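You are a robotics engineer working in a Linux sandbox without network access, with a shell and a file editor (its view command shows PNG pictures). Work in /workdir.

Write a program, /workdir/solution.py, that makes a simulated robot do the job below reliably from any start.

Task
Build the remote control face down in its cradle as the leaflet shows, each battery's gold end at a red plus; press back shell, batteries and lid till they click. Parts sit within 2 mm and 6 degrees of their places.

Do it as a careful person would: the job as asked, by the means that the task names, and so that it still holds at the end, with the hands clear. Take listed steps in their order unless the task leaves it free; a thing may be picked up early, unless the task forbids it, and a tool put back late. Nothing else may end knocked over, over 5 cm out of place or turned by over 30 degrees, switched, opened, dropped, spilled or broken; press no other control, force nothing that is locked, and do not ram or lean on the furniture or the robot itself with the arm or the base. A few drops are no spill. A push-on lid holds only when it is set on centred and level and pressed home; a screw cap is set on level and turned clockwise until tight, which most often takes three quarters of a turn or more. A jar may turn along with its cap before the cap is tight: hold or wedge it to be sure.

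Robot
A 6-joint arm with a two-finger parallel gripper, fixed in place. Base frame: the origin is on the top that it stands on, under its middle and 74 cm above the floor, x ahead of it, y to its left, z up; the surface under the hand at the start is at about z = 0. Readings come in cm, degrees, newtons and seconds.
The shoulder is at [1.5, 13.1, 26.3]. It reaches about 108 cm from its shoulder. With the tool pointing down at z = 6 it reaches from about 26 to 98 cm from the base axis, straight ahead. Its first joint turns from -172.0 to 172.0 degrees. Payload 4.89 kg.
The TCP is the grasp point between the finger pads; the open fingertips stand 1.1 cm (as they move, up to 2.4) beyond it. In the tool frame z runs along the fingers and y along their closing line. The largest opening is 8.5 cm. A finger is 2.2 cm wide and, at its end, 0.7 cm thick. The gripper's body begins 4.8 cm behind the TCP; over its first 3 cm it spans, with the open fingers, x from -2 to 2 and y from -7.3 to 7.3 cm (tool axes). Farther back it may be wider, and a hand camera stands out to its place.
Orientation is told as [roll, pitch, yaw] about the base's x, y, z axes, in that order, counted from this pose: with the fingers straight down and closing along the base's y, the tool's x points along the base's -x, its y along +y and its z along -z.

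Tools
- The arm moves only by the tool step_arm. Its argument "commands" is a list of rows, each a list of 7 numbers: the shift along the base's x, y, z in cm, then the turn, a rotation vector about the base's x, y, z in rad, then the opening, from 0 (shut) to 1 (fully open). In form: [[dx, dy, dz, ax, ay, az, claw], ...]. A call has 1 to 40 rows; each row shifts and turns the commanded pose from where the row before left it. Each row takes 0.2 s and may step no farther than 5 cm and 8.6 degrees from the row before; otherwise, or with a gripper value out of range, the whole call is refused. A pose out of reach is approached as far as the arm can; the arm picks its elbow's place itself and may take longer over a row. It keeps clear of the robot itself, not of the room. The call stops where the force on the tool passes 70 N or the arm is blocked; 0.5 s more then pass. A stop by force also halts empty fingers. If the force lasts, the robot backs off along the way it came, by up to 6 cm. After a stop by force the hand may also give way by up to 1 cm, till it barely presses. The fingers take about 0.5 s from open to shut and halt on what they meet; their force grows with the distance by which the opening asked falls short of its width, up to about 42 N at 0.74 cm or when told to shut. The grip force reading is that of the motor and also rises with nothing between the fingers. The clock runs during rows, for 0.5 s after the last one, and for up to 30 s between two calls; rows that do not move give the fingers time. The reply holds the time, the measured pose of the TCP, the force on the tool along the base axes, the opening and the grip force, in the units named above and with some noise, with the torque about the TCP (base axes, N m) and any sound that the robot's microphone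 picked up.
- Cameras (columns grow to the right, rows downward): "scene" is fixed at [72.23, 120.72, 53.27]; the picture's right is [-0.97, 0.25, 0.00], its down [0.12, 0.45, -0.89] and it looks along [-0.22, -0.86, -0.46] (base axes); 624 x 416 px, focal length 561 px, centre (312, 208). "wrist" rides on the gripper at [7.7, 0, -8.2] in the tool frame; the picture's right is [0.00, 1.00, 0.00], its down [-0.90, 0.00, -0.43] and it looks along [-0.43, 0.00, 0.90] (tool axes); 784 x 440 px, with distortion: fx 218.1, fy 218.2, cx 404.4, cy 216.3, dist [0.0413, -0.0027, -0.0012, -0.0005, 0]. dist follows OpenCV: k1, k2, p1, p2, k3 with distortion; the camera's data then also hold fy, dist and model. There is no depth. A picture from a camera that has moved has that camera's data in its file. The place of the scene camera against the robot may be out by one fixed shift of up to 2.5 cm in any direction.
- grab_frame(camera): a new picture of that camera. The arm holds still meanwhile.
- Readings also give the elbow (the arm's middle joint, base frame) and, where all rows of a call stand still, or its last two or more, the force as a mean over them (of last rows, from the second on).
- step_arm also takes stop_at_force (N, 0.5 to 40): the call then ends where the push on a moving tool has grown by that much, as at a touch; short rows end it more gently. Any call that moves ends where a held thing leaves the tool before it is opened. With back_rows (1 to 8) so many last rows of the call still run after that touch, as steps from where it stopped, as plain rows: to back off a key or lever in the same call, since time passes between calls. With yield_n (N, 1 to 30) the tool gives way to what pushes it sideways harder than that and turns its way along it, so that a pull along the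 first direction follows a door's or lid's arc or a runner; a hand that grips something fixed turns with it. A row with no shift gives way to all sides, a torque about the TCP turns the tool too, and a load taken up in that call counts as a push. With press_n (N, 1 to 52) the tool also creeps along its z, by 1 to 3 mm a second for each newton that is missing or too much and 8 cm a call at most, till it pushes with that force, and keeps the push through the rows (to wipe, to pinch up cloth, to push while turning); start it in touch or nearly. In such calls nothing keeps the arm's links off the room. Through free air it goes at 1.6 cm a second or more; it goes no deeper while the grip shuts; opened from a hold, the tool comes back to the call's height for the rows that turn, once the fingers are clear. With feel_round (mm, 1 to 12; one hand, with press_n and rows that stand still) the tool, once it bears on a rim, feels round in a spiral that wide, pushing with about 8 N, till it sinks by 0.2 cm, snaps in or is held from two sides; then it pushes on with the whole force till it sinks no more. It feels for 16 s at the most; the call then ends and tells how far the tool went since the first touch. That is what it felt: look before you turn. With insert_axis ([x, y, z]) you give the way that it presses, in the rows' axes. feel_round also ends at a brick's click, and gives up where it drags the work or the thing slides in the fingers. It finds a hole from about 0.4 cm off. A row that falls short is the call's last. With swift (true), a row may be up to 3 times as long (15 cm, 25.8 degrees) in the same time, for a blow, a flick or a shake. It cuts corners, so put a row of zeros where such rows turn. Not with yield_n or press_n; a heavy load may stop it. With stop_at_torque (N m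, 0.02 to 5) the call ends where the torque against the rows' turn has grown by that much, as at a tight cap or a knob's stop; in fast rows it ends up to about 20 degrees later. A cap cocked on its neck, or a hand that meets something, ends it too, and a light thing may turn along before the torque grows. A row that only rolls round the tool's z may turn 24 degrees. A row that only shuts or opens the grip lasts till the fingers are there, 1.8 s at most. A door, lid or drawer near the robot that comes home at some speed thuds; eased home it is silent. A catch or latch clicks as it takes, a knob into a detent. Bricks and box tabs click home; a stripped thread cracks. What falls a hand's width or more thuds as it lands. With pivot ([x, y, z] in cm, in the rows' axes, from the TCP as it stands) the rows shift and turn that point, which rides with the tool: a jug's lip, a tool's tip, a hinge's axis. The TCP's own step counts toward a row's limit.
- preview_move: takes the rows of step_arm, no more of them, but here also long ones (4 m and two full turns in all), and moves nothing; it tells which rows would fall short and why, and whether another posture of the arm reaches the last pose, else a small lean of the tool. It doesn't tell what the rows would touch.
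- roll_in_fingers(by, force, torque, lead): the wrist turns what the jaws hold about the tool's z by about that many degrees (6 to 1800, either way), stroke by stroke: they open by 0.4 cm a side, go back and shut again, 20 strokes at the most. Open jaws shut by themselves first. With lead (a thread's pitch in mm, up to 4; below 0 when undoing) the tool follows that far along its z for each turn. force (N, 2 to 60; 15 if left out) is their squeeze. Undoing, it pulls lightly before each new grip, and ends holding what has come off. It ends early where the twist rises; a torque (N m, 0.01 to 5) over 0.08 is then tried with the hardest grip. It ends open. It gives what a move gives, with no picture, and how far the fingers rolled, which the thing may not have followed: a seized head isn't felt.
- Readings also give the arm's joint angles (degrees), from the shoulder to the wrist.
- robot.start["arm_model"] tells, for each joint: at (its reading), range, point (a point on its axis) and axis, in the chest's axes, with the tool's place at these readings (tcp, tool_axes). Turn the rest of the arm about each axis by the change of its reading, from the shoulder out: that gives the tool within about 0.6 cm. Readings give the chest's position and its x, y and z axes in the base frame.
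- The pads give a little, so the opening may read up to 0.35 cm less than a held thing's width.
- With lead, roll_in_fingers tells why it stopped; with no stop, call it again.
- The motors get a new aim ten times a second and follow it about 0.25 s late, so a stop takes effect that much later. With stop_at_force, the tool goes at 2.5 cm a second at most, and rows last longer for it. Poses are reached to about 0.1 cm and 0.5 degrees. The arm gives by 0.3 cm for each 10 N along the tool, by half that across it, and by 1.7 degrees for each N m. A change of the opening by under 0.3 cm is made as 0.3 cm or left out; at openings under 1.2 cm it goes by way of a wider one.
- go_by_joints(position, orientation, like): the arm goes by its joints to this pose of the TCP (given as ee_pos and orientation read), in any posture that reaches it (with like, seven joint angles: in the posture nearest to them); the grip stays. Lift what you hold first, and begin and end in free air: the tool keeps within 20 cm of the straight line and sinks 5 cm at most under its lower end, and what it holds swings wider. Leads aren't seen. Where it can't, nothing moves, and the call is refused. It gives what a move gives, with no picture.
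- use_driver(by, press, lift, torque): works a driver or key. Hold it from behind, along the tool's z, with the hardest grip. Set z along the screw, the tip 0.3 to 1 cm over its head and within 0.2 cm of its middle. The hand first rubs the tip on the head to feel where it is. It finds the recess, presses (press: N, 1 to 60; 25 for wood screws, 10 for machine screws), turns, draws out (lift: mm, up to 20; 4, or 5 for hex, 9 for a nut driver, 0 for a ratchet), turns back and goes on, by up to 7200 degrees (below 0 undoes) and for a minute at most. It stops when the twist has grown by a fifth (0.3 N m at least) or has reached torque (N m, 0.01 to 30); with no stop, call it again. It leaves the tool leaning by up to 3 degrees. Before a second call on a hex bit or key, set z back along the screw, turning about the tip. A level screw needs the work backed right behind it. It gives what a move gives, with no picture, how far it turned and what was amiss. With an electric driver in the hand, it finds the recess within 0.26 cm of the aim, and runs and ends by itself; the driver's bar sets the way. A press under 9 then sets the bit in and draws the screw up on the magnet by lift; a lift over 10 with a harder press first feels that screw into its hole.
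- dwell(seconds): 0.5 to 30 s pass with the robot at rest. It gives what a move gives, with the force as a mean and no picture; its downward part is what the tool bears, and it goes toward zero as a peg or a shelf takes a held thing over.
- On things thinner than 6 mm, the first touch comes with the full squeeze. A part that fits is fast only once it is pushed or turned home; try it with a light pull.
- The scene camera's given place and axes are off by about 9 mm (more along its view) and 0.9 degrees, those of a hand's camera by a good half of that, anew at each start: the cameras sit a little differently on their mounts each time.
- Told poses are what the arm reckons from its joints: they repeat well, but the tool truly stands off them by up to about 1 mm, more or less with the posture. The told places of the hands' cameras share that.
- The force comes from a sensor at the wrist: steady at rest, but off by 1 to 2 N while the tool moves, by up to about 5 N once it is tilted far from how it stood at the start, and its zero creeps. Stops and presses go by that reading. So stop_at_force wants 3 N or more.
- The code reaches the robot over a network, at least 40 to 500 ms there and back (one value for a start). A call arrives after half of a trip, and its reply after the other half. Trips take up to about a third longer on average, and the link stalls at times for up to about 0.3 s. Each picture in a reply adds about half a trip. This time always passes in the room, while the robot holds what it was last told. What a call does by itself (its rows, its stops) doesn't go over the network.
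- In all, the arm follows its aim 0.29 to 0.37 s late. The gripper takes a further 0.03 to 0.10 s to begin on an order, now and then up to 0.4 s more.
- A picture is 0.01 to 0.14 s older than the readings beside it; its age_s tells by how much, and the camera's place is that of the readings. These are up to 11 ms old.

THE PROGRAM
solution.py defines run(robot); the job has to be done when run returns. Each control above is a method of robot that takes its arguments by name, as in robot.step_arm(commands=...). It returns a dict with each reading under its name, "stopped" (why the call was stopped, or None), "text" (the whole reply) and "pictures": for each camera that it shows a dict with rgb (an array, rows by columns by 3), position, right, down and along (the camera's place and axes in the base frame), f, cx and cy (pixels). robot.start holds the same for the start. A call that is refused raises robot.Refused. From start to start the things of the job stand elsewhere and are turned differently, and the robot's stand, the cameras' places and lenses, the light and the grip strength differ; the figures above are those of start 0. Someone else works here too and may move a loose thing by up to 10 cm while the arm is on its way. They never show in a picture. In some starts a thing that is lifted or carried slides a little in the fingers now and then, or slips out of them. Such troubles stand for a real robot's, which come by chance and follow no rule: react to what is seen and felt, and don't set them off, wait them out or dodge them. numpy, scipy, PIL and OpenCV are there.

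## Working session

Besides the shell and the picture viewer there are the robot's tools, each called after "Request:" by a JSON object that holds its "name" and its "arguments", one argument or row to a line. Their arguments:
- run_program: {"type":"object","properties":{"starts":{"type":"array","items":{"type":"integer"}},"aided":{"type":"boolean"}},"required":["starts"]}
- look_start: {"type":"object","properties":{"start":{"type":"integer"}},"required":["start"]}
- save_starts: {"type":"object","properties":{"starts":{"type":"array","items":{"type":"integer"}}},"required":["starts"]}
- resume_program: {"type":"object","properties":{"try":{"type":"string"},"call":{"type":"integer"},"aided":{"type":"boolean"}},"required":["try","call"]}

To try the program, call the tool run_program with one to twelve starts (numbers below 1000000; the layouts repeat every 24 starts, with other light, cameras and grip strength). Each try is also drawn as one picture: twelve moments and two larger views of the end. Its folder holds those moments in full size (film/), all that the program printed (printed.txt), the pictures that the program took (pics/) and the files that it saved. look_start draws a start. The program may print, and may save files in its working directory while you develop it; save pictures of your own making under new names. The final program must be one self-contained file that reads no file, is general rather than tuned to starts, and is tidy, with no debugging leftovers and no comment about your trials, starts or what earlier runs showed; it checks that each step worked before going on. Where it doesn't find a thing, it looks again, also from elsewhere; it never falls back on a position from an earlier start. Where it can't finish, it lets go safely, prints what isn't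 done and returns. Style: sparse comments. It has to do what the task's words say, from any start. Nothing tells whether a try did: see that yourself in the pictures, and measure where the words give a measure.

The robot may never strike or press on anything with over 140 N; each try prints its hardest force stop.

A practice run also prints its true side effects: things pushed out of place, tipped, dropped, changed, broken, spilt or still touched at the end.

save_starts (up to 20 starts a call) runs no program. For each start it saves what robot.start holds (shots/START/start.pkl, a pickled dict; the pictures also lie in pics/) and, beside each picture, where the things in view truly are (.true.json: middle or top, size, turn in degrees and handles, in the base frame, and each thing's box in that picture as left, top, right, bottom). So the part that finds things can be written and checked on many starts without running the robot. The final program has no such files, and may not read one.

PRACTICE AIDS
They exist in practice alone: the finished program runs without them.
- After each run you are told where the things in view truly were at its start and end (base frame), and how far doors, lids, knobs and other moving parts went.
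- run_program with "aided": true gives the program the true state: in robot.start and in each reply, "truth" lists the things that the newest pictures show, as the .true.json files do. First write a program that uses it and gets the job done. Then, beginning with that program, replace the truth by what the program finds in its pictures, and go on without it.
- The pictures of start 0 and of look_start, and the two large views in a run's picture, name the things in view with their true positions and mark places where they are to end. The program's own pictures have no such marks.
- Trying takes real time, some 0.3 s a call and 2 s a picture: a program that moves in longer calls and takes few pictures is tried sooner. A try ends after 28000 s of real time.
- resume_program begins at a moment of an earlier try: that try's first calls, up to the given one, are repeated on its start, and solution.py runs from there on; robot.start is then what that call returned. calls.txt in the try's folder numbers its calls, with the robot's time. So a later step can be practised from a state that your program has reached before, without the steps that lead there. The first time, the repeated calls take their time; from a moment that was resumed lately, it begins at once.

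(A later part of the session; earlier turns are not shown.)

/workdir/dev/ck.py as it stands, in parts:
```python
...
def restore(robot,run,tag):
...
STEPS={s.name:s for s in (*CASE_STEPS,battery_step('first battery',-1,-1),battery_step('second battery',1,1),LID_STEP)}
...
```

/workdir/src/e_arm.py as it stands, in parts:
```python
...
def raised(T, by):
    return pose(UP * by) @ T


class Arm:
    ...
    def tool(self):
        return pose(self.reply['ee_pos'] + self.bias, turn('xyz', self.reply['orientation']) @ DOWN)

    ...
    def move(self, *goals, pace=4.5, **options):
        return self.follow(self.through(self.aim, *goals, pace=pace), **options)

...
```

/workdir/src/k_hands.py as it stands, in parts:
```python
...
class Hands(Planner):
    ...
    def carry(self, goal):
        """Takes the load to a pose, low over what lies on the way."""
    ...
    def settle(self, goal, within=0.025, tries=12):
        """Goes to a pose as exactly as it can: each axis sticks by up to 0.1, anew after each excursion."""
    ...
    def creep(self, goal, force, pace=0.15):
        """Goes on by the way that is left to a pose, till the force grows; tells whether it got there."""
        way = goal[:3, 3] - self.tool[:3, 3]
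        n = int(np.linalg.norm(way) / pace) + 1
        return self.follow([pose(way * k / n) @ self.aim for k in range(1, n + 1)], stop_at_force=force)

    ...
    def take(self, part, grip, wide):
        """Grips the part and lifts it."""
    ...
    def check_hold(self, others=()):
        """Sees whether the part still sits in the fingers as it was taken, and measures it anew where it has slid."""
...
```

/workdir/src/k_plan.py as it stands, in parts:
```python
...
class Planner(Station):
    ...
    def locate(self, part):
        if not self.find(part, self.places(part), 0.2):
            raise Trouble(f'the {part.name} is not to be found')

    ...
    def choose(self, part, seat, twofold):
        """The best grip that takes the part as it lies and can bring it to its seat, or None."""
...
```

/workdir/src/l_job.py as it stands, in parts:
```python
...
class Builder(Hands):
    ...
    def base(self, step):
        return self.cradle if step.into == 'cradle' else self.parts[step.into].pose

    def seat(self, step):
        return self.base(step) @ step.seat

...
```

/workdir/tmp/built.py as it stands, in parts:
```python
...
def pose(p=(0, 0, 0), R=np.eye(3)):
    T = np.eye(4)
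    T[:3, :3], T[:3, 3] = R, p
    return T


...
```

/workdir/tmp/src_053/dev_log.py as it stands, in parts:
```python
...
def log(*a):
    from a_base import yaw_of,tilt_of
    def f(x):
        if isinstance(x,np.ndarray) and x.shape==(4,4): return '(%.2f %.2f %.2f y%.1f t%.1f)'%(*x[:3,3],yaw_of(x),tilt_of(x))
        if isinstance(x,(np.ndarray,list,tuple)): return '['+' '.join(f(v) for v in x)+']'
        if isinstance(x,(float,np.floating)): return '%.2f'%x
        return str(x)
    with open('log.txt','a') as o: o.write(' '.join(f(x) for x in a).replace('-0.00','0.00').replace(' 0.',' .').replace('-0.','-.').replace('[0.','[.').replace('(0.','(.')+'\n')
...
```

```bash
cd /workdir; cat src/k_plan.py; cat src/j_grips.py
```

```text
from j_grips import *  # dev


# ---------------------------------------------------------------- finding parts and planning how to take them

def zooms_for(part):
    return (1, 2) if part.radius < 5 else (0.6, 1.2)


def upright(shape, T):
    """A battery's pose with its own z as far up as it goes."""
    if shape is not BATTERY:
        return T
    x = unit(np.cross(T[:3, 1], UP))
    return pose(T[:3, 3], np.c_[x, T[:3, 1], np.cross(x, T[:3, 1])])


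def is_level(T, within=0.5):
    return abs(tilt_of(T) - 90) > 90 - within


def levelled(part, views, others):
    """The part's pose; what lies nearly level is taken to lie level."""
    T = upright(part.shape, part.pose)
    if not is_level(T, 1.2 if part.radius > 5 else 5.5):
        return T
    R = Rotation.align_vectors([UP * np.sign(T[2, 2])], [T[:3, 2]])[0].as_matrix() @ T[:3, :3]
    T = pose(apply(T, part.shape.middle) - R @ part.shape.middle, R)
    return refine(part.shape, T, views, others, zooms_for(part)[1:], (1, 1, 1, 1e-4, 1e-4, 1))


class Planner(Station):
    def __init__(self, robot):
        super().__init__(robot)
        self.parts, self.held, self.hold = all_parts(), None, None

    def scene(self, *without):
        parts = [p for p in self.parts.values() if p.pose is not None and p not in without and p is not self.held]
        return [*self.fixtures, *zip(STANDS, self.trays), *((LEAFLET, T) for T in self.leaflets),
                *((p.shape, p.pose) for p in parts)]

    def near(self, part):
        return around(self.scene(part), part.middle, part.radius + 2)

    def take_stock(self):
        """Rough places of the loose parts. The shells look alike and may lie on each other, so both orders are tried."""
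        def spot(part):
            part.pose = None
            found = sight(part, self.survey, self.cradle, hints[part], self.scene())
            part.sightings = [f for f in found if f[0] > 0.1]
            score, part.pose = part.sightings[0] if part.sightings else (0.0, None)
            return score

        loose, hints, scores = [p for p in self.parts.values() if not p.seated], {}, {}
        for part in loose:
            hints[part] = [part.middle] if part.pose is not None else \
                [apply(self.trays[part.stand[0]], (*part.stand[1:], part.height))] if part.stand else []
            part.pose = None
        front, back = self.parts['front shell'], self.parts['back shell']
        for part in loose:
            scores[part] = spot(part)
            if part is back and front in loose:
                first = [(p.sightings, p.pose) for p in (front, back)]
                front.pose = None
                if spot(back) + spot(front) < scores[front] + scores[back]:
                    (front.sightings, front.pose), (back.sightings, back.pose) = first
        log('stock', [(p.name[:9], p.sightings[0][0] if p.sightings else None) for p in loose])  # dev

    def inspect(self, part, spot):
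        """Score, pose and views of the part, looked for closely round a spot; what lies oddly is viewed from all sides."""
        known = self.scene(part, *[self.parts['back shell']] * (part.shape is FRONT))
        height, views = 15 if part.radius > 5 else 12.5, []
        for stances in (((90, 2.5, -5.5), (90, 9, 0), (90, 2.5, 5.5)), ((180, 9, 0), (270, 7, 0), (0, 9, 0))):
            for yaw, back, side in stances:
                with suppress(Trouble):
                    views.append(self.look_at(spot, yaw_of(self.cradle) + yaw, back, side, height))
            if not views:
                raise Trouble('no place to look from')
            score, T = pin_down(part, spot, views, known, 8 if part.radius > 7 else part.doubt)
            log('inspect', part.name, score, T)  # dev
            snap(views[1], [(part.shape, T)])  # dev
            if score < 0.15 or tilt_of(upright(part.shape, T)) < 20 and not part.misses:
                break
        return score, T, views

    def search_near(self, part, spot):
        """The likeliest places for the part within a hand's width of a spot."""
        spot, places = np.r_[spot[:2], 1.2], []
        with suppress(Trouble):
            views = [self.look_at(spot, yaw_of(self.cradle) + 90, 3, side, 19) for side in (-6, 6)]
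            for score, T in search(part.shape, part.turns(part.tips[:2]), spot, views, 12, np.clip(30 / part.radius, 4, 8),
                                   np.arange(-1, 2.2, 0.4), self.scene(part)):
                place = apply(T, part.shape.middle)
                if score > 0.2 and all(np.linalg.norm(place - p) > 2 for p in places):
                    places.append(place)
                    log('!near', score, T)  # dev
        return places[:2]

    def places(self, part):
        """Where to look for a part, from ever wider searches."""
        if part.pose is not None:
            yield part.middle
            yield from self.search_near(part, part.middle)
        self.survey = self.look_round()
        self.take_stock()
        yield from (apply(T, part.shape.middle) for _, T in part.sightings[:3])
        for y in (0, -19):
            for x in (0, -19, 19, -36):
                yield from self.search_near(part, apply(self.cradle, (x, y, 0)))

    def find(self, part, places, least=0.3):
        """Looks closely at one place after another till the part is seen well; tells whether it was seen at all.
        The farther from where it last was, and from the work, the better it has to be seen."""
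        self.opening, best, last = FULL, (least, None), part.middle if part.score else None
        for k, place in enumerate(places):
            with suppress(*FAULTS):
                found = self.inspect(part, place)
                far = 0 if last is None else np.interp(np.linalg.norm(place - last), (4, 25), (0, 0.15))
                outside = np.interp(abs(apply(inv(self.cradle), place)[0] + 6), (38, 46), (0, 0.15))
                best = max(best, (found[0] - far - outside, found), key=lambda b: b[0])
            if best[0] > max(0.42 - 0.06 * k, 0.27):
                break
        if best[1]:
            part.score, part.pose, part.views = best[1]
            part.pose, part.doubt = levelled(part, part.views, self.near(part)), 1.5
        return bool(best[1])

    def locate(self, part):
        if not self.find(part, self.places(part), 0.2):
            raise Trouble(f'the {part.name} is not to be found')

    def ground(self, part, half=14, scale=10):
        """The relief round a part, lowered where the part is seen a little too deep in it."""
        relief = Relief(self.scene(part), part.middle, half, scale)
        lowest = apply(part.pose, part.shape.points())[:, 2].min()
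        floor = 0.8 if lowest > 0.5 and relief.under(part.middle, 0) > 0.7 else 0.0
        relief.heights -= np.clip(floor - lowest, 0, 0.28)
        return relief

    def awkward(self, T, width):
        room = min(self.room(P, width) for P in (T, backed(T, 4), raised(T, 4)))
        return np.inf if room < 0.5 else 1 / room + abs(self.posture(T)[0]) / 300

    def approach(self, T, width, relief):
        """The opening with which to come to a grip, and a cost that tells how tight it is."""
        for cost, (spare, margin) in enumerate(((1.0, 0.3), (0.7, 0.2), (0.5, 0.1))):
            if relief.clearance(apply(T, finger_points(width, width + spare)), margin) > -0.04:
                balls = hand_balls(width + spare)[6:]
                if relief.clearance(apply(T, balls[:, :3]) - np.outer(balls[:, 3], UP), 1.5) > -0.3:
                    return width + spare, cost + self.awkward(T, width + spare)
        return width, np.inf

    def choose(self, part, seat, twofold):
        """The best grip that takes the part as it lies and can bring it to its seat, or None."""
        relief, best = self.ground(part), (np.inf, None)
        for grip in FITTING_GRIPS[part.shape]:
            for spin in (0, 180) if twofold else (0,):
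                T = spun(part.shape, part.pose, spin) @ grip.pose
                if grip.cost >= best[0] or T[2, 2] > -0.4 or part.missed(T) > 2:
                    continue
                wide, cost = self.approach(T, grip.width, relief)
                cost += grip.cost + self.awkward(seat @ grip.pose, wide) + 2 * part.missed(T)
                if cost < best[0]:
                    best = cost, (grip, spin, wide)
        return best[1]

    def neighbours(self, part, margin):
        """The loose parts within margin of a part; without a margin, those that lie on it."""
        own = Relief([(part.shape, part.pose)], part.middle)

        def meets(other):
            points = apply(other.pose, other.shape.points())
            under = own.under(points, margin)
            return ((under > 0.05) & (points[:, 2] > under + 0.2 - 9 * margin)).any()

        return [p for p in self.parts.values()
                if p.pose is not None and p.shape is not FILTER and not p.seated and p is not part and meets(p)]

    def parking(self, part):
        """A free spot on the table, well within reach."""
        bodies = [(inv(T), s) for s, T in self.scene(part) if s is not LEAFLET]

        def merit(p):
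            free = min(np.linalg.norm(q - np.clip(q, s.low, s.high)) for q, s in ((apply(B, p), s) for B, s in bodies))
            return min(free - part.radius, 8) - 0.2 * abs(np.linalg.norm((p - self.shoulder)[:2]) - 56) \
                - 0.05 * np.linalg.norm(p - part.middle)

        return max(apply(self.cradle, [(x, y, 0) for x in range(-28, 30, 3) for y in range(-28, -12, 3)]), key=merit)

    def choose_shift(self, part):
        """A grip for a part that lies badly, and the tool's pose for setting it down as upright as can be."""
        spot = self.parking(part)
        here, there = self.ground(part), Relief(self.scene(part), spot, 24, 5)
        outward = np.degrees(np.arctan2(spot[1], spot[0]))
        best = np.inf, None
        for grip in pinches(part.shape, part.pose, here) + FITTING_GRIPS[part.shape]:
            T = part.pose @ grip.pose
            if T[2, 2] > -0.5 or grip.cost > best[0] or part.missed(T):
                continue
            wide, cost = self.approach(T, grip.width, here)
            cost += grip.cost + 3 * (1 + T[2, 2])
            hold = inv(grip.pose)
            for lean in range(-45, 65, 5) if cost < best[0] else ():
                tilt = tilt_of(upright(part.shape, downward(0, 0, 0, 0, lean) @ hold))
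                price = cost + np.interp(tilt, (0, 25, 35, 72, 100, 180), (0, 1.5, 6, 9, 20, 40)) + abs(lean) / 60
                for yaw in outward + np.array([90, -90, 0, 180]) if price < best[0] else ():
                    P = downward(0, 0, 0, yaw, lean)
                    P[:3, 3] = spot - apply(P @ hold, part.shape.middle)
                    P = raised(P, 0.05 - apply(P @ hold, part.shape.a)[:, 2].min())
                    drop = max(0.05 - there.clearance(apply(P, finger_points(grip.width, grip.width + 0.7))), 0)
                    P = raised(P, drop)
                    full = price + 2 * drop + self.awkward(P, wide)
                    if full < best[0]:
                        best = full, (grip, wide, P)
        log('shift', best[0], best[1] and (part.pose @ best[1][0].pose, best[1][2], best[1][2] @ inv(best[1][0].pose)))  # dev
        return best[1]

    def ways_out(self, part, relief):
        """Straight ways along which the part can slide onto bare table, each with a cost, cheapest first."""
        body, ways = apply(part.pose, part.shape.points()), []
        sunk = max(-relief.clearance(body, 0), 0)
        for heading in disc(1, n=24):
            steps = np.outer(np.arange(0, 16.1, 0.5), np.r_[heading, 0])
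            under = relief.under(body + steps[:, None], 0)
            covered = (under > 0.3).mean(1)
            climbs = np.maximum.accumulate(covered - np.minimum.accumulate(covered))
            bumps = np.maximum.accumulate((under - body[:, 2]).max(1))
            for k in range(4, len(steps), 2):
                end = part.middle + steps[k]
                x, y, _ = apply(inv(self.cradle), end)
                tight = sum(relief.under(body + steps[k], margin).max() > 0.3 for margin in (0.4, 1.0, 1.6, 2.2))
                if bumps[k] < sunk + 0.15 and covered[k] == 0 and abs(x + 7) < 37 and y > -29:
                    reach = max(abs(np.linalg.norm((end - self.shoulder)[:2]) - 62) - 24, 0)
                    ways.append((k / 10 + 20 * climbs[k] + 1.2 * tight + reach, steps[k]))
        return sorted(ways, key=lambda way: way[0])

    def choose_drag(self, part):
        """The pose in which the shut fingertips meet the part, and the way to draw it to where it can be gripped."""
        relief, own = self.ground(part, 28, 5), Relief([(part.shape, part.pose)], part.middle)
        own.heights[own.heights == 0] = -9
        tips, best = finger_points(0, 0), (np.inf, None)
        for price, way in self.ways_out(part, relief)[:40]:
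            for lean in (0, -12, 12, -24, 24, 36):
                for yaw in range(0, 360, 30) if price + abs(lean) / 12 < best[0] else ():
                    T = downward(0, 0, 0, yaw, lean)
                    T[:3, 3] = part.middle - apply(T, (-HALF_TIP * np.sign(lean), 0, tip_of(0)))
                    T = raised(T, -own.clearance(apply(T, tips), 0))
                    sink = max(apply(T, tips)[:, 2].min() - part.shape.middle[2], 0)
                    path = [pose(t * way - t * sink * UP) @ T for t in np.linspace(0, 1, 6)]
                    if min(relief.clearance(apply(P, tips), 0.2) for P in path) > 0.05:
                        cost = price + abs(lean) / 12 + self.awkward(T, 0) + self.awkward(path[-1], 0) + part.missed(T)
                        best = min(best, (cost, (T, way)), key=lambda b: b[0])
        log('drag', best[0], best[1])  # dev
        return best[1]
from i_survey import *  # dev


# ---------------------------------------------------------------- ways to take a part

@cache
def finger_points(shut, wide):
    """Points on what the fingers sweep between two openings, in the tool's axes."""
    tip = tip_of(shut)
    x, y = np.meshgrid(np.linspace(-0.98, 0.98, 11), np.linspace(shut / 2 + 0.1, wide / 2 + 0.58, 9))
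    points = [np.c_[x.ravel(), y.ravel(), np.full(x.size, tip)]]
    for back in (0.15, 0.4, 0.8, 1.3, 2, 2.9, 3.8, 5, 6.2):
        half, outer = np.interp(back, (0, 3.8, 6.2), (1.1, 1.1, 1.9)), np.interp(back, (0, 3.8, 6.2), (0.68, 1.3, 3.1))
        x, y = np.meshgrid(np.linspace(-half, half, 7), np.linspace(shut / 2, wide / 2 + outer, 4))
        points.append(np.c_[x.ravel(), y.ravel(), np.full(x.size, tip - back)])
    points = np.vstack(points)
    return np.vstack([points, points * (1, -1, 1)])


class Grip:
    """The tool's pose in a part's axes. ground: the height of the tips over the ground, where that is to be felt first;
    rough: good only for moving the part, which may turn as it is squeezed."""

    def __init__(self, T, width, cost, ground=None, rough=False):
        self.pose, self.width, self.cost, self.ground, self.rough = T, width, cost, ground, rough


def grip_at(point, yaw, width, depth, lean=0.0, cost=0.0, ground=None):
    """A grip that closes along the part's y turned by yaw, with the tips depth beyond the point."""
    corner = HALF_TIP * np.sign(lean) * (ground is not None)
    return Grip(downward(*point, yaw, lean) @ pose((corner, 0, depth - tip_of(width))), width, cost, ground)


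def both(yaw):
    return yaw, yaw + 180


def shell_grips(width, z, depth):
    return [grip_at((0, y, z), yaw, width, depth - less, lean, abs(y) / 3 + abs(lean) / 15 + 3 * less)
            for y in (0, -1.2, 1.2, -2.4, 2.4, -3.4, 3.4) for yaw in both(90) for less in (0, 0.2)
            for lean in (0, -8, 8, -16, 16, 25, 35)]


def plate_grips(width, below):
    return [grip_at((0, 0, 0), yaw, width, below) for yaw in both(0)] \
        + [grip_at((0, 0, 0), yaw, width, 0, cost=3, ground=0) for yaw in both(0)]


def key_grips(length, inward):
    return [grip_at((0.45 * inward, 0, FLANGE), yaw, length, FLANGE - 0.07, ground=0.07) for yaw in both(0)]


# The grips by which each part can be built in. The rounded tips hold only from about 0.3 below an edge.
FITTING_GRIPS = {
    FRONT: shell_grips(5.46, 0.5, 0.25),
    FRAME: plate_grips(4.0, 0.12),
    DISPLAY: plate_grips(3.48, 0.21),
    ROCKER: key_grips(3.7, 1),
    POWER: key_grips(1.7, -1),
    MAT: key_grips(5.6, 0),
    WINDOW: [grip_at((0, 0, 1.15), yaw, 0.78, 0.55) for yaw in both(0)],
    BOARD: [grip_at((0, -0.39, 1.06), yaw, 1.18, 0.62, 0, cost) for yaw, cost in ((90, 0), (0, 1), (180, 1), (270, 2))],
    BACK: shell_grips(5.48, 1.0, 0.4),
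    BATTERY: [grip_at((0, y, 0), yaw, 1.02, 0.35, cost=abs(y)) for y in (0, -0.6, 0.6, -1.2, 1.2) for yaw in both(90)],
    LID: [grip_at((0, y, 0), yaw, 3.08, 0.28, cost=abs(y)) for y in (0, -0.6, 0.6) for yaw in both(90)]
    + [grip_at((0, 0, 0), yaw, 3.08, 0, lean, 6 - lean / 20, 0) for yaw in both(90) for lean in (50, 40)]}


def pinch(shape, P, relief, tips):
    """The rough grip on a shape at P with the middle of the fingertips over a pose, as deep as they can go; or None."""
    body = apply(P, shape.points(0.1))

    def between(T, half=HALF_TIP):
        q = apply(inv(T), body)
        return q[(np.abs(q[:, 0]) < half) & (q[:, 2] < -0.13)]

    def tool(T, q):
        return T @ pose((0, (q[:, 1].min() + q[:, 1].max()) / 2, -tip_of(min(np.ptp(q[:, 1]), FULL))))

    tips = raised(tips, body[:, 2].min() - tips[2, 3] + HALF_TIP * abs(tips[2, 0]))
    q = between(tips)
    if not len(q) or np.ptp(q[:, 1]) > FULL - 1:
        return None
    width = round(np.ptp(q[:, 1]), 1)
    free = relief.clearance(apply(tool(tips, q), finger_points(width, width + 0.5))) - 0.02
    tips = raised(tips, -min(free, 0.5))
    q = between(tips)
    if not len(q) or not 0.3 < np.ptp(q[:, 1]) < FULL - 1 or q[:, 2].min() < -5:
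        return None
    width, pads = np.ptp(q[:, 1]), [q[k * q[:, 1] > (k * q[:, 1]).max() - 0.04][:, ::2] for k in SIDES]
    low, high = np.maximum(*(p.min(0) for p in pads)), np.minimum(*(p.max(0) for p in pads))
    askew, spread = np.linalg.norm(np.maximum(low - high, 0)) / width, np.linalg.norm(np.maximum(high - low, 0))
    depth, wedge = -low[1], np.ptp(between(tips, HALF_TIP + 0.3)[:, 1]) - width
    lever = np.linalg.norm(apply(inv(tips) @ P, shape.middle)[::2] - (low + high) / 2)
    if askew > 0.4 or depth < 0.19 or wedge > 0.2:
        return None
    cost = 12 * askew + 15 * wedge + 0.8 / (spread + 0.25) + 0.3 / (depth - 0.1) + lever / 3 + 8 * abs(tips[2, 1])
    return Grip(inv(P) @ tool(tips, q), round(width, 2), cost, 0.02 if free < 0.5 else None, True)


def pinches(shape, P, relief):
    """Rough grips, cheapest first. A slight roll of the hand lengthens its reach."""
    middle, body = apply(P, shape.middle), apply(P, shape.a)
    axes = [np.degrees(np.arctan2(y, x)) for x, y, z in P[:3, :3].T if abs(z) < 0.99]
    square, grips = {round(a + k) % 360 for a in axes for k in range(0, 360, 90)}, []
    for yaw in square | set(range(0, 360, 20)):
        along = turn('z', yaw)[:, 0]
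        ends = np.sort((body - middle) @ along)[[0, -1]]
        for x in np.linspace(ends[0] - 0.3, ends[1] + 0.3, 9):
            grips += [pinch(shape, P, relief, downward(*middle + x * along, yaw, lean))
                      for lean in (-45, -30, -15, 0, 15, 30, 45, 58)]
            grips += [pinch(shape, P, relief, downward(*middle + x * along, yaw) @ pose(R=turn('x', roll)))
                      for roll in (-9, -5, 5, 9) if yaw in square]
    return sorted(filter(None, grips), key=lambda grip: grip.cost)
```

```bash
cd /workdir; cat src/c_parts.py src/a_base.py; cat dev/R dev/L dev/S dev/A; cat dev/ck.py
```

```text
from b_shape import *  # dev


# ---------------------------------------------------------------- the things of the job
# Each stands on z = 0 the way up that it is built in, with y towards the remote's display end.

PITCH = np.array([1.767, 1.955])
CAP, FLANGE, PAD = 0.48, 0.55, 0.8
BAY = -4.477
SIDES = (-1, 1)
ALONG_Y = pose(R=turn('x', -90))


def cradle_shape():
    s = Shape().box(8.25, 19.35, 0, 0, 0, 1.2, 'slate')
    s.mark(np.array([(-0.4, -1.11), (0.4, -1.11), (0.4, -0.13), (1.12, -0.13), (0, 1.1), (-1.12, -0.13),
                     (-0.4, -0.13)]), 1.2, 'yellow')
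    for k in SIDES:
        s.box(5.35, 4.87, 0, k * 5.52, 1.2, 1.6, 'slate').box(3.18, 0.84, 0, k * 8.55, 1.2, 2.17, 'slate', 0.24)
        for j in SIDES:
            s.box(0.8, 2.0, j * 3.18, k * 6.1, 1.2, 2.17, 'slate', 0.24)
            s.prism(disc(0.33, j * 3.19, k * 8.79), 1.2, 1.32, 'steel')
    return s.done()


def front_shape():
    outer, inner = rect(5.46, 16.2, r=0.8), rect(5.06, 15.8, r=0.6)
    holes = [rect(1.43, 1.33, *(PITCH * (i, j))) for i in (-1, 0, 1) for j in (-1, 0, 1)]
    s = Shape().prism(outer, 0, 0.2, 'white', holes + [rect(3.6, 3.2, 0, 5.0)])
    s.prism(np.vstack([[(-1.14, 8.1)], np.roll(outer, 5, 0), [(1.14, 8.1), (1.14, 7.9)], np.roll(inner, 5, 0)[::-1],
                       [(-1.14, 7.9)]]), 0.2, 0.94, 'white')
    for k in SIDES:
        s.prism(disc(0.28, k * 1.8, -3.25), 0.2, 0.65, 'white')
        s.prism(disc(0.16, k * 1.8, -3.25), 0.65, 1.25, 'white', top=disc(0.1, k * 1.8, -3.25))
        s.box(0.27, 2.37, k * 2.366, 5.0, 0.2, 0.52, 'white', 0.08)
        s.box(0.79, 0.34, k * 1.91, 7.23, 0.2, 0.63, 'white', 0.08)
        s.box(0.32, 0.3, k * 1.325, 7.477, 0.2, 0.64, 'white', 0.08)
    return s.box(4.0, 0.06, 0, 2.92, 0.2, 0.3, 'white').done()


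def keys_shape(spots, outline, paint):
    s = Shape().prism(np.array(outline), CAP, FLANGE, paint)
    for x, y in PITCH * spots:
        s.prism(rect(1.08, 1.0, x, y), 0, 0.1, paint, top=rect(1.28, 1.2, x, y)).box(1.28, 1.2, x, y, 0.1, CAP, paint)
        s.box(1.05, 1.22, x, y, FLANGE, PAD, paint).mark(disc(0.245, x, y), PAD, 'black')
    return s.done()


def board_shape():
    s = Shape().prism(rect(4.59, 10.85, r=0.15), 0, 0.13, 'green', [disc(0.21, k * 1.8, -5.04) for k in SIDES])
    s.prism(disc(0.59, 0, -0.39), 0.13, 1.06, 'black').box(1.4, 1.4, 0, 1.81, 0.13, 0.29, 'black')
    s.prism(disc(0.25, -1.5, -2.59), 0.13, 0.85, 'navy')
    return s.prism(disc(0.25, 0, -0.38), 4.68, 5.54, 'grey', T=ALONG_Y).done()


def back_shape():
    outer = rect(5.48, 16.18, r=0.78)
    s = Shape().prism(outer, 1.42, 1.6, 'white', [rect(3.17, 5.52, 0, BAY)])
    s.prism(outer, 0.36, 1.42, 'white', [rect(2.55, 4.86, 0, BAY)]).prism(outer, 0.25, 0.36, 'white')
    s.prism(rect(4.96, 15.7, r=0.55), 0, 0.25, 'white').box(0.25, 3.4, 0, BAY, 0.36, 0.85, 'white')
    arm = np.array([(0.08, 0.08), (0.08, 0.34), (-0.08, 0.34)])
    plus = np.vstack([arm @ turn('z', a)[:2, :2].T for a in (0, 90, 180, 270)])
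    for k in SIDES:
        s.mark(plus + (k * 0.71, BAY + k * 1.45), 0.36, 'red')
        s.mark(rect(0.68, 0.16, -k * 0.71, BAY + k * 1.45), 0.36, 'black')
    return s.done()


def battery_shape():
    s = Shape().prism(disc(0.51), -2.145, 0.99, 'black', T=ALONG_Y).prism(disc(0.51), 0.99, 2.07, 'gold', T=ALONG_Y)
    return s.prism(disc(0.15), 2.07, 2.24, 'steel', T=ALONG_Y).done('gold')


def wooden(*blocks):
    s = Shape()
    for block in blocks:
        s.box(*block, 'wood')
    return s.done()


CRADLE, FRONT, BOARD, BACK, BATTERY = cradle_shape(), front_shape(), board_shape(), back_shape(), battery_shape()
FRAME = Shape().prism(rect(4.36, 4.0), 0, 0.05, 'black', [rect(3.55, 3.07)]) \
    .prism(rect(4.36, 4.0), 0.05, 0.36, 'black', [rect(3.96, 3.6)]).done()
DISPLAY = Shape().box(3.87, 3.48, 0, 0, 0.05, 0.18, 'sage').box(3.87, 2.87, 0, 0.305, 0.18, 0.32, 'white') \
    .box(3.58, 0.5, 0, -1.43, 0.18, 0.32, 'pink').done('white')
ROCKER = keys_shape([(0, -0.5), (0, 0.5)], rect(1.44, 3.7), 'navy')
POWER = keys_shape([(0, 0)], rect(1.44, 1.7), 'orange')
MAT = keys_shape([(0, 1), (0, 0), (1, 0), (-1, -1), (0, -1), (1, -1)],
                 [(-2.487, -2.8), (2.487, -2.8), (2.487, 0.96), (0.92, 0.96), (0.92, 2.8), (-0.92, 2.8),
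                  (-0.92, -1.02), (-2.487, -1.02)], 'grey')
WINDOW = Shape().box(2.19, 0.78, 0, 0, 0, 1.15, 'ruby').box(2.88, 0.21, 0, 0.05, 0.01, 0.54, 'ruby').done()
LID = Shape().box(3.08, 5.42, 0, 0, 0, 0.15, 'white') \
    .mark(np.array([(0, 0.12), (0.5, 1.08), (-0.5, 1.08)]), 0.15, 'slate').done()
PLANK = 18.4, 20.0, 0, 0, 0, 0.8
TRAYS = (wooden(PLANK, *((0.36, 0.46, x, y, 0.8, 1.15) for x in (2.31, 3.33, 6.73, 7.74) for y in (0.42, -2.4))),
         wooden(PLANK, *((3.0, 0.6, 4.6, y, 0.8, 1.62) for y in (4.84, -5.27))))
STANDS = (wooden((1.85, 3.7, 5.1, 5.75, 0.8, 1.53), *((3.2, 0.6, -5.15, y, 0.8, 1.53) for y in (-1.85, 5.7))),
          wooden(*((2.35, 2.15, -5.05, y, 0.8, 1.53) for y in (5.4, -1.98))))
FILTER = Shape().box(5.0, 16.8, 0, 0, 0, 1.6, 'black').done()
SLOPE = 60.0
LEAFLET = Shape()
for row in range(6):
    LEAFLET.prism(rect(42, 5.1, 0, 5.1 * row + 2.55), -0.1, 0, 'print', T=pose(R=turn('x', SLOPE)))
LEAFLET.done()
"""Builds the remote control in its cradle. Lengths in cm, poses as 4x4 matrices."""
from contextlib import suppress
from functools import cache

import cv2
import numpy as np
from scipy.spatial.transform import Rotation
from dev_log import log, snap, checkpoint, DEBUG, BUILDER  # dev

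UP = np.array([0.0, 0.0, 1.0])


def turn(axis, degrees):
    return Rotation.from_euler(axis, degrees, degrees=True).as_matrix()


def pose(p=(0, 0, 0), R=np.eye(3)):
    T = np.eye(4)
    T[:3, :3], T[:3, 3] = R, p
    return T


def flat(x, y, z, yaw=0.0):
    return pose((x, y, z), turn('z', yaw))


def inv(T):
    return pose(-T[:3, :3].T @ T[:3, 3], T[:3, :3].T)


def apply(T, points):
    return np.asarray(points, float) @ T[:3, :3].T + T[:3, 3]


def nudged(T, twist):
    """T after a small shift and turn given in its own axes."""
    return T @ pose(twist[:3], Rotation.from_rotvec(twist[3:]).as_matrix())


def twist_of(T):
    return np.r_[T[:3, 3], Rotation.from_matrix(T[:3, :3]).as_rotvec()]


def adjoint(T):
    R, p = T[:3, :3], T[:3, 3]
    return np.block([[R, np.cross(p, R.T).T], [np.zeros((3, 3)), R]])


def yaw_of(T):
    return np.degrees(np.arctan2(T[1, 0] - T[0, 1], T[0, 0] + T[1, 1]))


def tilt_of(T):
    return np.degrees(np.arccos(np.clip(T[2, 2], -1, 1)))


def gap(A, B):
    """Distance and angle between two poses."""
    t = twist_of(inv(A) @ B)
    return np.linalg.norm(t[:3]), np.degrees(np.linalg.norm(t[3:]))


def wrap(degrees):
    return (degrees + 180) % 360 - 180


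def unit(v):
    return np.asarray(v, float) / np.linalg.norm(v)
#!/bin/bash
# R : stub for whole runs;  R run 'name' 'last' : stub for resume_program
if [ -z "$1" ]; then body="whole(robot)"; else body="onward(robot,'$1','$2','${3:-battery lid}')"; grep "checkpoint ${2// /_} " /workdir/runs/$1/log.txt; fi
printf "import sys; sys.path[:0]=['/workdir/src','/workdir/dev']\nfrom ck import *\ndef run(robot):\n    $body\n" > /workdir/solution.py
#!/bin/bash
# L [pattern] : compact log of the last (matching) run
cat $(ls -d /workdir/runs/*$1* | tail -1)/log.txt | tr '\n' '~' | sed 's/~  snap/ #/g' | tr '~' '\n'
#!/usr/bin/env python3
"""S [run number] : anomalies of each start of a batch"""
import sys,glob,re,os
runs=sorted(glob.glob('/workdir/runs/*')); n=sys.argv[1] if len(sys.argv)>1 else os.path.basename(runs[-1])[:3]
for r in sorted(glob.glob(f'/workdir/runs/{n}_*'),key=lambda r:int(r.split('start')[-1])):
    S=int(r.split('start')[-1]); out=[]; step=''; last=None; said=None
    try: L=open(r+'/log.txt').read().split('\n')
    except OSError: print(S,'no log'); continue
    for l in L:
        if l.startswith('== check'): step=l.split()[2]
        note=None
        if l.startswith('!'): note=l[1:100].replace('TROUBLE the ','T:').replace(step.replace('_',' '),'')
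        elif l.startswith('shift'): note='shift'+(' NONE' if 'inf' in l else '')
        elif l.startswith('stock') and step: note='resurvey'
        elif l.startswith('heard') and 'snap' not in l: note=l
        elif l=='END': note='END'
        if note:
            if said!=step: out.append('['+step+']'); said=step
            out.append(note+';')
    print(f'{S}(L{S%24})',' '.join(out)[:int(os.environ.get('W',700))])
#!/usr/bin/env python3
"""A [run] : parts that the AUDIT line shows out of place"""
import sys,glob,os,re
runs=sorted(glob.glob('/workdir/runs/*')); n=sys.argv[1] if len(sys.argv)>1 else os.path.basename(runs[-1])[:3]
Z=dict(frame=2.0,display=2.1,rocker=1.8,key=1.8,mat=1.8,window=2.4,board=2.7,shell=3.0,lid=3.9,bat=3.1)
for r in sorted(glob.glob(f'/workdir/runs/{n}_*')):
    L=[l for l in open(r+'/log.txt') if l.startswith('AUDIT')]
    if not L: print(r[-9:],'no audit'); continue
    bad=[]; items=L[-1][6:].strip().split(' | ')
    for it in items:
        w=it.split(); x,y,z,a=float(w[1]),float(w[2]),float(w[3][1:]),float(w[4][1:]); t=float(w[5][1:]) if len(w)>5 else 0
        if w[0]=='bat': ok=abs(abs(x)-.7)<.15 and abs(y)<.25
        else: ok=max(abs(x),abs(y))<.15 and (abs(a)<3 or w[0] in('frame','rocker','key') and abs(a)>177)
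        if not ok or abs(z-Z[w[0]])>.05 or t>1: bad.append(it)
    if bad or len(items)!=11: print(r.split('start')[-1],len(items),bad)
"""Checkpoints: wraps the robot, counts calls, pickles the builder before each step."""
import os; os.environ['OMP_NUM_THREADS']='1'; os.environ['OPENBLAS_NUM_THREADS']='1'
import sys; sys.path[:0]=['/workdir/src','/workdir/dev']
import pickle,glob
import l_job, c_parts
from l_job import *
from dev_log import log,snap
SH={k:v for k,v in vars(c_parts).items() if isinstance(v,Shape)}; SH.update(T0=TRAYS[0],T1=TRAYS[1]); ID={id(v):k for k,v in SH.items()}
class Counted:
    def __init__(s,r,n=0): s.r=r; s.n=n; s.start=r.start; s.Refused=r.Refused; s.truth={}; s.last={}
    def __getattr__(s,k):
        f=getattr(s.r,k)
        def g(**a):
            s.n+=1; out=f(**a)
            if 'passed its limit' in out['text'] or 'leant' in out['text'] or 'blocked' in out['text']: log('!FORCE call',s.n,str(out['stopped'])[:70])
            if k=='grab_frame':
                for t in out.get('truth',()): s.last.setdefault(t['name'],[]).append((s.n,t))
            with open('texts.txt','a') as o: o.write(f'{s.n} {k} '+' | '.join(l for l in out['text'].split('\n') if not l.startswith(('time_s','ee_pos','orientation','ft_force','mean force','torque','width','grip_force','joint angles','elbow','joints allow','chest')))+' '+str([q for q in out if q not in ('text','stopped','time_s','ee_pos','orientation','ft_force','mean force','torque','width','grip_force','joint angles','elbow','pictures','truth','chest position','chest axes')])+'\n')
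            if k=='grab_frame' and 'truth' in out: s.truth=out['truth']
            return out
        return g
class P(pickle.Pickler):
    def persistent_id(s,o):
        if isinstance(o,Counted): return 'robot'
        return ID.get(id(o)) if isinstance(o,Shape) else None
WANT={'display frame':(0,5,0),'display':(0,5,0),'temperature rocker':(-1.767,.963,0),'power key':(1.767,1.941,0),'key mat':(0,0,0),'infrared window':(0,7.715,0),'circuit board':(0,1.79,0),'back shell':(0,0,0),'battery lid':(0,BAY,0)}
def audit(b):
    L=b.robot.last
    if 'front shell' not in L: return
    f=L['front shell'][-1][1]; F=flat(*f['centre'],f['yaw']); out=[]
    for n,w in WANT.items():
        if n in L:
            t=L[n][-1][1]; d=apply(inv(F),t['centre'])-w
            out.append('%s %.1f %.1f z%.1f y%.0f t%d'%(n.split()[-1],d[0],d[1],t['centre'][2],wrap(t['yaw']-f['yaw']),t['tilt']))
    c,t=zip(*L.get('black battery',[(0,None)]))
    for t in [q for k,q in zip(c,t) if q and k==c[-1]]:
        d=apply(inv(F),t['centre']); out.append('bat %.1f %.1f z%.1f y%.0f'%(d[0],d[1]-BAY,t['centre'][2],wrap(t['yaw']-f['yaw'])))
    log('AUDIT',' | '.join(out).replace('-0.0','0').replace('0.0','0').replace('y-0','y0'))
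def save(b,tag):
    P(open(f'ck_{tag}.pkl','wb')).dump((b.robot.n,b)); log('== checkpoint',tag,'call',b.robot.n)
def restore(robot,run,tag):
    r=Counted(robot)
    class U(pickle.Unpickler):
        def persistent_load(s,k): return r if k=='robot' else SH[k]
    r.n,b=U(open(f'/workdir/runs/{run}/ck_{tag}.pkl','rb')).load()
    vars(b).setdefault('unsure',False)
    for p in b.parts.values():
        for k,v in vars(all_parts()[p.name]).items(): vars(p).setdefault(k,v)
        p.tips=all_parts()[p.name].tips
    return b
import dev_log; dev_log.HOOK[:]=[save]
def fresh(robot): return Builder(Counted(robot))

def whole(robot):
    import traceback
    BUILDER[:]=[fresh(robot)]
    try: l_job.run(robot)
    except Exception: log('!CRASH',traceback.format_exc()[-600:]); raise
    audit(BUILDER[0]); log('END')
STEPS={s.name:s for s in (*CASE_STEPS,battery_step('first battery',-1,-1),battery_step('second battery',1,1),LID_STEP)}
def onward(robot,run,name,last='battery lid'):
    b=restore(robot,run,name.replace(' ','_')); names=list(STEPS)
    for n in names[names.index(name):names.index(last)+1]:
        b.fit_in(STEPS[n])
        if n=='front shell': b.gauge()
    return b

DROP={}
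_put=Builder.put
def put(self,step):
    if DROP.get(step.name):
        share=DROP[step.name].pop(0); move=self.move
        def broken(*goals,pace=4.5,**o):
            self.move=move; del self.__dict__['move']
            path=self.through(self.aim,*goals,pace=pace); k=min(int(share*len(path)),len(path)-1); path=(path+[path[-1]]*3)[:k+4]
            rows=self.rows(path)
            for r in rows[k:]: r[6]=min(1,r[6]+.13)
            self.opening=rows[-1][6]*FULL
            for i in range(0,len(rows),40): self.reply=self.robot.step_arm(commands=rows[i:i+40])
            self.aim=self.tool; log('!INJECT',share); self.lose(path[k+1])
        self.move=broken
    return _put(self,step)
Builder.put=put

import k_plan
def upset(b,name,want=150):
    part=b.parts[name]; real=k_plan.tilt_of
    for k in range(3):
        b.locate(part)
        if real(part.pose)>want: break
        try:
            k_plan.tilt_of=lambda T:180-real(T)
            plan=b.choose_shift(part); k_plan.tilt_of=real
            b.take(part,*plan[:2]); b.set_down(plan[2]); b.fallen(part,part.pose,4); b.rise_to(HIGH)
        except Trouble as t: log('!upset',t); b.get_clear()
        finally: k_plan.tilt_of=real
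    part.misses=[]; log('== upset',name,part.pose)

_pin=k_plan.pin_down; NPIN=[0]
def pin_down(part,spot,views,known,reach=1.5):
    out=_pin(part,spot,views,known,reach)
    if os.path.exists('texts.txt'): P(open(f'pin{dev_log.COUNT[0]+1:03d}.pkl','wb')).dump((part.name,spot,views,known,reach))
    return out
k_plan.pin_down=pin_down
def loadpin(run,n):
    class U(pickle.Unpickler):
        def persistent_load(s,k): return SH[k]
    name,*a=U(open(sorted(glob.glob(f'/workdir/runs/*{run}*/pin{n:03d}.pkl'))[-1],'rb')).load()
    return all_parts()[name],*a
```

```bash
cd /workdir; for s in 98 99 100 101; do echo == $s; dev/L 060_start$s | sed -n '/checkpoint infrared/,$p' | grep -v -E '^(inspect|take|gripped|at grip|hold|ground|outward|plus|AUDIT)' | cut -c1-110; done | head -150; ls runs | grep ^060; grep -n LEVEL src/*.py | head -3
```

```text
== 98
== checkpoint infrared_window call 343
put (.01 .01 .10 y0.1 t0.2) [-.50 -.60 3.00]
sighted .60 (-.02 .03 .00 y-.4 t0.0) # 30
touch .01
== checkpoint circuit_board call 385
put (-.02 .02 .16 y-.1 t0.2) [.20 -.40 -.80]
sighted .75 (.01 .02 .00 y-.4 t0.0) # 34
touch .01
touch .00
sighted .67 (-.03 .05 .00 y-.2 t0.0) # 35
touch .00
== checkpoint back_shell call 440
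!stuck .22
[-.03 -.12 -.20] stopped in row 2: it sank and bears agai # 38
put (.08 .05 .12 y0.2 t0.6) [-.70 .40 1.10]
sighted .79 (.08 .06 .00 y0.1 t0.0) # 39
touch .15
press 15 -.08
heard snap
press 30 -.20
touch .02
== checkpoint first_battery call 492
put (-.02 -.01 1.17 y0.2 t0.2) [.20 -.30 .10]
sighted .50 (-.07 .21 .00 y-.4 t0.0) # 43
touch .37
heard snap
press 15 -.42
touch .00
== checkpoint second_battery call 535
shift 1.91 [(32.30 11.82 2.44 y116.6 t180.0) (48.78 40.13 2.53 y0.0 t180.0) (47.30 38.91 .56 y-50.4 t0.0)]
put (-.02 .01 1.17 y-.2 t0.2) [.20 -.90 1.10]
sighted .49 (.13 .29 .00 y0.2 t0.0) # 48
touch .42
heard snap
press 15 -.44
touch .04
== checkpoint battery_lid call 602
put (.01 -.01 .50 y-.1 t0.2) [-.40 -.60 .40]
sighted .34 (.04 .09 .00 y-.6 t0.0) # 52
touch .13
press 15 -.10
heard snap
press 30 -.22
touch .02
END
== 99
== checkpoint infrared_window call 401
put (.00 .04 .06 y-.1 t0.3) [-.70 -.40 6.20]
sighted .54 (.04 .05 .00 y0.1 t0.0) # 34
touch .01
== checkpoint circuit_board call 448
put (-.04 -.01 .07 y-.1 t0.1) [.90 .10 1.20]
sighted .73 (-.05 .03 .00 y-.4 t0.0) # 38
touch .07
touch .03
sighted .66 (-.03 .08 .00 y-.4 t0.0) # 39
touch .04
== checkpoint back_shell call 501
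put (-.03 .03 .26 y-.2 t0.1) [-.30 .00 6.30]
sighted .74 (-.01 .06 .00 y0.0 t0.0) # 43
touch .15
press 15 -.03
heard snap
press 30 -.19
touch .00
== checkpoint first_battery call 544
put (.01 .00 1.11 y0.2 t0.3) [.00 .00 2.40]
sighted .51 (.11 .21 .00 y-.4 t0.0) # 47
touch .47
heard snap
press 15 -.49
touch .02
== checkpoint second_battery call 591
put (-.01 .04 1.13 y0.1 t0.2) [.40 -.50 2.10]
sighted .46 (.05 .14 .00 y-1.2 t0.0) # 51
touch .50
heard snap
press 15 -.48
touch .04
== checkpoint battery_lid call 642
put (-.02 .02 .47 y-.1 t0.4) [.10 .20 1.70]
sighted .21 (-.01 .18 .00 y1.0 t0.0) # 55
touch -.24
!coax (-.03 .17 .00 y0.3 t0.0) -.01
sighted .27 (-.02 .09 .00 y-.6 t0.0) # 57
touch .16
press 15 -.05
heard snap
press 30 -.22
touch .04
END
== 100
== checkpoint infrared_window call 364
put (-.02 -.01 .04 y0.1 t0.4) [-.80 -.20 .30]
sighted .61 (-.01 .01 .00 y0.7 t0.0) # 33
touch .01
== checkpoint circuit_board call 415
put (.00 .01 .12 y0.1 t0.5) [-.30 -.40 -.60]
sighted .74 (.02 -.02 .00 y0.1 t0.0) # 37
touch .02
touch -.02
sighted .64 (-.01 .03 .00 y0.2 t0.0) # 38
touch .01
== checkpoint back_shell call 471
!stuck .25
[-.09 -.12 -.14] stopped in row 2: it sank and bears agai # 41
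put (.11 .04 .19 y-.3 t0.7) [-.10 1.20 .00]
sighted .77 (.10 .04 .00 y-.2 t0.0) # 42
touch .11
press 15 -.05
heard snap
press 30 -.18
touch .01
== checkpoint first_battery call 516
put (-.04 -.02 1.18 y0.1 t0.4) [-.20 .00 .30]
sighted .55 (.02 .15 .00 y-.3 t0.0) # 46
touch .47
heard snap
press 15 -.50
touch .01
== checkpoint second_battery call 567
put (-.01 -.02 1.23 y0.1 t0.1) [-.60 -.20 -1.30]
sighted .46 (-.08 -.04 .00 y-.4 t0.0) # 50
touch .52
heard snap
press 15 -.53
touch .03
== checkpoint battery_lid call 617
put (.01 .01 .48 y-.0 t0.2) [.30 .10 -.90]
sighted .29 (-.05 .02 .00 y-.5 t0.0) # 54
touch .11
press 15 -.06
heard snap
press 30 -.19
touch .01
END
== 101
== checkpoint infrared_window call 332
put (-.03 .01 .00 y0.0 t0.3) [-.80 .10 3.00]
sighted .57 (-.01 -.01 .00 y-.9 t0.0) # 31
touch .01
== checkpoint circuit_board call 382
put (.00 -.05 .08 y-.1 t0.2) [-.20 .30 .10]
sighted .74 (-.01 -.04 .00 y-.5 t0.0) # 35
touch .00
touch -.01
sighted .67 (-.03 -.01 .00 y0.5 t0.0) # 36
touch .01
== checkpoint back_shell call 437
060_start100
060_start101
060_start103
060_start107
060_start111
060_start114
060_start115
060_start92
060_start96
060_start97
060_start98
060_start99
src/d_fit.py:6:LEVEL = (1, 1, 1e-4, 1e-4, 1e-4, 1)
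src/i_survey.py:124:        poses.append(refine(shape, resting, views, others, zooms, LEVEL))
src/k_hands.py:100:                   LEVEL if level else (1, 1, 1, 1, 1, 1))
```

```bash
cd /workdir; sed -n '455,495p' runs/060_start98/calls.txt | cut -c1-170; python3 - <<'E'
import glob,re,collections
C=collections.defaultdict(collections.Counter)
for r in glob.glob('runs/0[456]*/log.txt'):
    step='';L=open(r).read().split('\n')
    for i,l in enumerate(L):
        if l.startswith('== check'): step=l.split()[2]
        if l.startswith('heard snap'):
            n=L[i+1].split()
            C[step][n[1] if n and n[0]=='press' else 'other']+=1
print({k:dict(v) for k,v in C.items()})
E
```

```text
455 781.0 s step_arm
456 782.9 s step_arm
457 784.5 s step_arm
458 786.3 s step_arm
459 787.7 s step_arm
460 788.9 s step_arm
461 795.6 s step_arm
462 795.7 s grab_frame
463 797.5 s step_arm
464 799.1 s step_arm
465 800.8 s step_arm
466 802.4 s step_arm
467 804.0 s step_arm
468 806.1 s step_arm
469 817.1 s step_arm
470 817.2 s grab_frame
471 819.4 s step_arm
472 821.1 s step_arm
473 822.3 s step_arm
474 823.7 s step_arm
475 825.7 s step_arm
476 825.9 s grab_frame
477 827.3 s step_arm
478 827.5 s grab_frame
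479 829.0 s step_arm
480 829.1 s grab_frame
481 831.9 s step_arm
482 833.5 s step_arm
483 836.1 s step_arm
484 838.5 s step_arm
485 840.9 s step_arm
486 842.5 s step_arm
487 844.1 s step_arm
488 845.8 s step_arm
489 848.5 s step_arm
490 850.1 s step_arm
491 851.8 s step_arm
492 851.9 s grab_frame
493 855.2 s step_arm
494 855.4 s grab_frame
495 857.7 s step_arm
{'back_shell': {'42': 12, '30': 29}, 'first_battery': {'15': 40, 'other': 1}, 'second_battery': {'15': 41}, 'battery_lid': {'30': 35, '15': 5}, 'infrared_window': {'30': 1}}
```

```bash
cd /workdir; grep checkpoint runs/060_start98/log.txt | grep back; cat > solution.py <<'E'
import sys; sys.path[:0]=['/workdir/src','/workdir/dev']
from ck import *
def run(robot):
    b=restore(robot,'060_start98','back_shell'); step=STEPS['back shell']; part=b.parts['back shell']
    b.locate(part); grip,spin,wide=b.choose(part,b.seat(step),False); b.take(part,grip,wide)
    def tool_at(z,x=0,y=0): return b.base(step)@pose((x,y,0))@raised(step.seat,z-step.seat[2,3])@inv(b.hold)
    b.carry(tool_at(3.15)); b.check_hold()
    R=b.seat(step)[:3,:3]
    for x,y in [(0,0),(.08,0),(-.08,0),(0,.08),(0,-.08),(.16,0),(-.16,0),(0,.16),(0,-.16),(.08,.08),(-.08,-.08),(.08,-.08),(-.08,.08),(.04,.04),(0,0)]:
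        b.settle(tool_at(1.5,x,y))
        f0,t0=np.array(b.reply['ft_force']),np.array(b.reply['torque'])
        b.creep(raised(b.tool,tool_at(.6)[2,3]-b.tool[2,3]),6)
        f,t=(np.array(b.reply['ft_force'])-f0)@R,(np.array(b.reply['torque'])-t0)@R
        P=inv(b.seat(step))@b.tool@b.hold
        log('try',np.array([x,y]),P,f,t, np.array([-t[1],t[0]])*100/max(f[2],1))
        b.move(raised(b.aim,.9),pace=.5)
E
```

```text
== checkpoint back_shell call 440
```

Request:
{"name": "resume_program", "arguments": {
  "try": "060_start98",
  "call": 440,
  "aided": true
}}

```text
start 98: the program ran to its end; ended at 917 s after 94 calls; force stops 0; side effects: rc back is still touched; picture: runs/066_start98/film.png
truly, at the start (base frame, cm): front shell middle [64.6, 31.0, 2.0], turned 64.0 degrees; display frame middle [75.9, 25.7, 1.7], turned -142.0 degrees; display middle [71.0, 31.3, 1.8], turned -137.0 degrees; key mat middle [47.7, 36.6, 0.4], turned -173.0 degrees; temperature rocker middle [56.9, 23.9, 0.9], turned 124.0 degrees; power key middle [65.9, 25.9, 1.2], turned 57.0 degrees; infrared window middle [41.9, 23.8, 0.6], turned 24.0 degrees; circuit board middle [51.0, 2.7, 2.1], turned -140.0 degrees; back shell middle [78.5, 42.9, 0.8], turned 58.0 degrees; black battery middle [30.8, 13.1, 0.5], turned -132.0 degrees; black battery middle [34.3, 3.1, 1.3], turned -103.0 degrees; battery lid middle [45.3, -6.2, 1.7], turned -138.0 degrees; parts board middle [45.1, 1.4, 0.8], turned -138.0 degrees; clogged filter middle [29.3, -8.8, 0.8], turned -45.0 degrees; remote control leaflet middle [69.0, -10.1, 13.3], turned -144.0 degrees; black thumb nut middle [19.4, -16.6, 5.0], turned -135.0 degrees
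truly, at the end (base frame, cm): front shell middle [55.9, 16.3, 2.2], turned -135.0 degrees; circuit board middle [57.1, 15.0, 2.7], turned -135.0 degrees; back shell middle [55.9, 16.3, 4.2], turned -135.0 degrees; black battery middle [30.8, 13.1, 0.5], turned -132.0 degrees; black battery middle [34.3, 3.0, 1.3], turned -103.0 degrees; battery lid middle [45.3, -6.2, 1.7], turned -138.0 degrees; parts board middle [68.4, 26.4, 0.8], turned -139.0 degrees; parts board middle [45.1, 1.4, 0.8], turned -138.0 degrees; remote control leaflet middle [69.0, -10.1, 13.3], turned -144.0 degrees; clogged filter middle [29.3, -8.8, 0.8], turned -45.0 degrees
```

```bash
cd /workdir; dev/L 066 | cut -c1-140
```

```text
inspect back shell .86 (78.52 42.92 .07 y58.1 t0.2) # 1
take back shell .90 (78.53 42.93 .07 y58.1 t0.0) .02 .01
at grip [-.05 .00 .03] None
gripped 5.52 5.48 17.90 [-.10 -.40 .40]
hold .61 [.00 -.03 .44] [.05 -.02 .00] 5.52 17.80 # 2
try [0 0] (.00 .01 .22 y0.3 t0.1) [.07 .21 2.00] [-.04 .02 .00] [-1.06 -1.77]
try [.08 .00] (.06 .05 .36 y0.3 t0.5) [.64 -.50 1.20] [.10 .06 .03] [-4.70 8.25]
try [-.08 .00] (-.03 .01 .20 y-.0 t0.2) [-.35 -.21 1.50] [.04 -.02 .01] [1.42 2.36]
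try [.00 .08] (.01 .09 .19 y-.0 t0.2) [.21 -.07 4.60] [-.08 -.05 .03] [1.07 -1.69]
try [.00 -.08] (.01 -.06 .18 y-.0 t0.4) [-.99 1.13 1.00] [-.13 -.13 .01] [12.71 -12.74]
try [.16 .00] (.13 .06 .34 y-.2 t0.6) [-.28 -.14 .70] [.01 .00 -.01] [.00 1.41]
try [-.16 .00] (-.18 -.01 .51 y0.2 t0.2) [.35 .21 1.60] [-.06 .06 .03] [-3.98 -3.97]
try [.00 .16] (-.03 .23 .42 y-.2 t0.3) [.21 .21 1.20] [.08 .04 .01] [-3.53 7.08]
try [.00 -.16] (-.05 -.15 .47 y0.2 t0.1) [-.42 -.28 .70] [.02 -.06 .02] [6.37 2.11]
try [.08 .08] (.07 .07 .33 y0.1 t0.4) [-.50 -.07 1.30] [-.03 -.07 .00] [5.44 -2.18]
try [-.08 -.08] (-.09 -.06 .42 y0.1 t0.0) [-.92 .36 1.30] [-.05 -.08 .00] [5.98 -3.82]
try [.08 -.08] (.00 -.06 .20 y0.1 t0.7) [-.35 .07 4.10] [-.13 -.11 .01] [2.58 -3.28]
try [-.08 .08] (-.10 .06 .45 y0.1 t0.1) [-.57 .28 1.70] [-.03 -.03 .03] [1.66 -1.67]
try [.04 .04] (.00 .03 .22 y0.2 t0.3) [1.41 -.71 4.40] [-.08 .05 .04] [-1.13 -1.77]
try [0 0] (-.04 .07 .37 y0.2 t0.5) [.42 -.28 1.30] [.07 -.06 .01] [4.36 5.43]
```

```bash
cd /workdir; sed -i 's/-b.tool\[2,3\]),6)/-b.tool[2,3]),16)/' solution.py; grep -n creep solution.py
```

```text
12:        b.creep(raised(b.tool,tool_at(.6)[2,3]-b.tool[2,3]),16)
```

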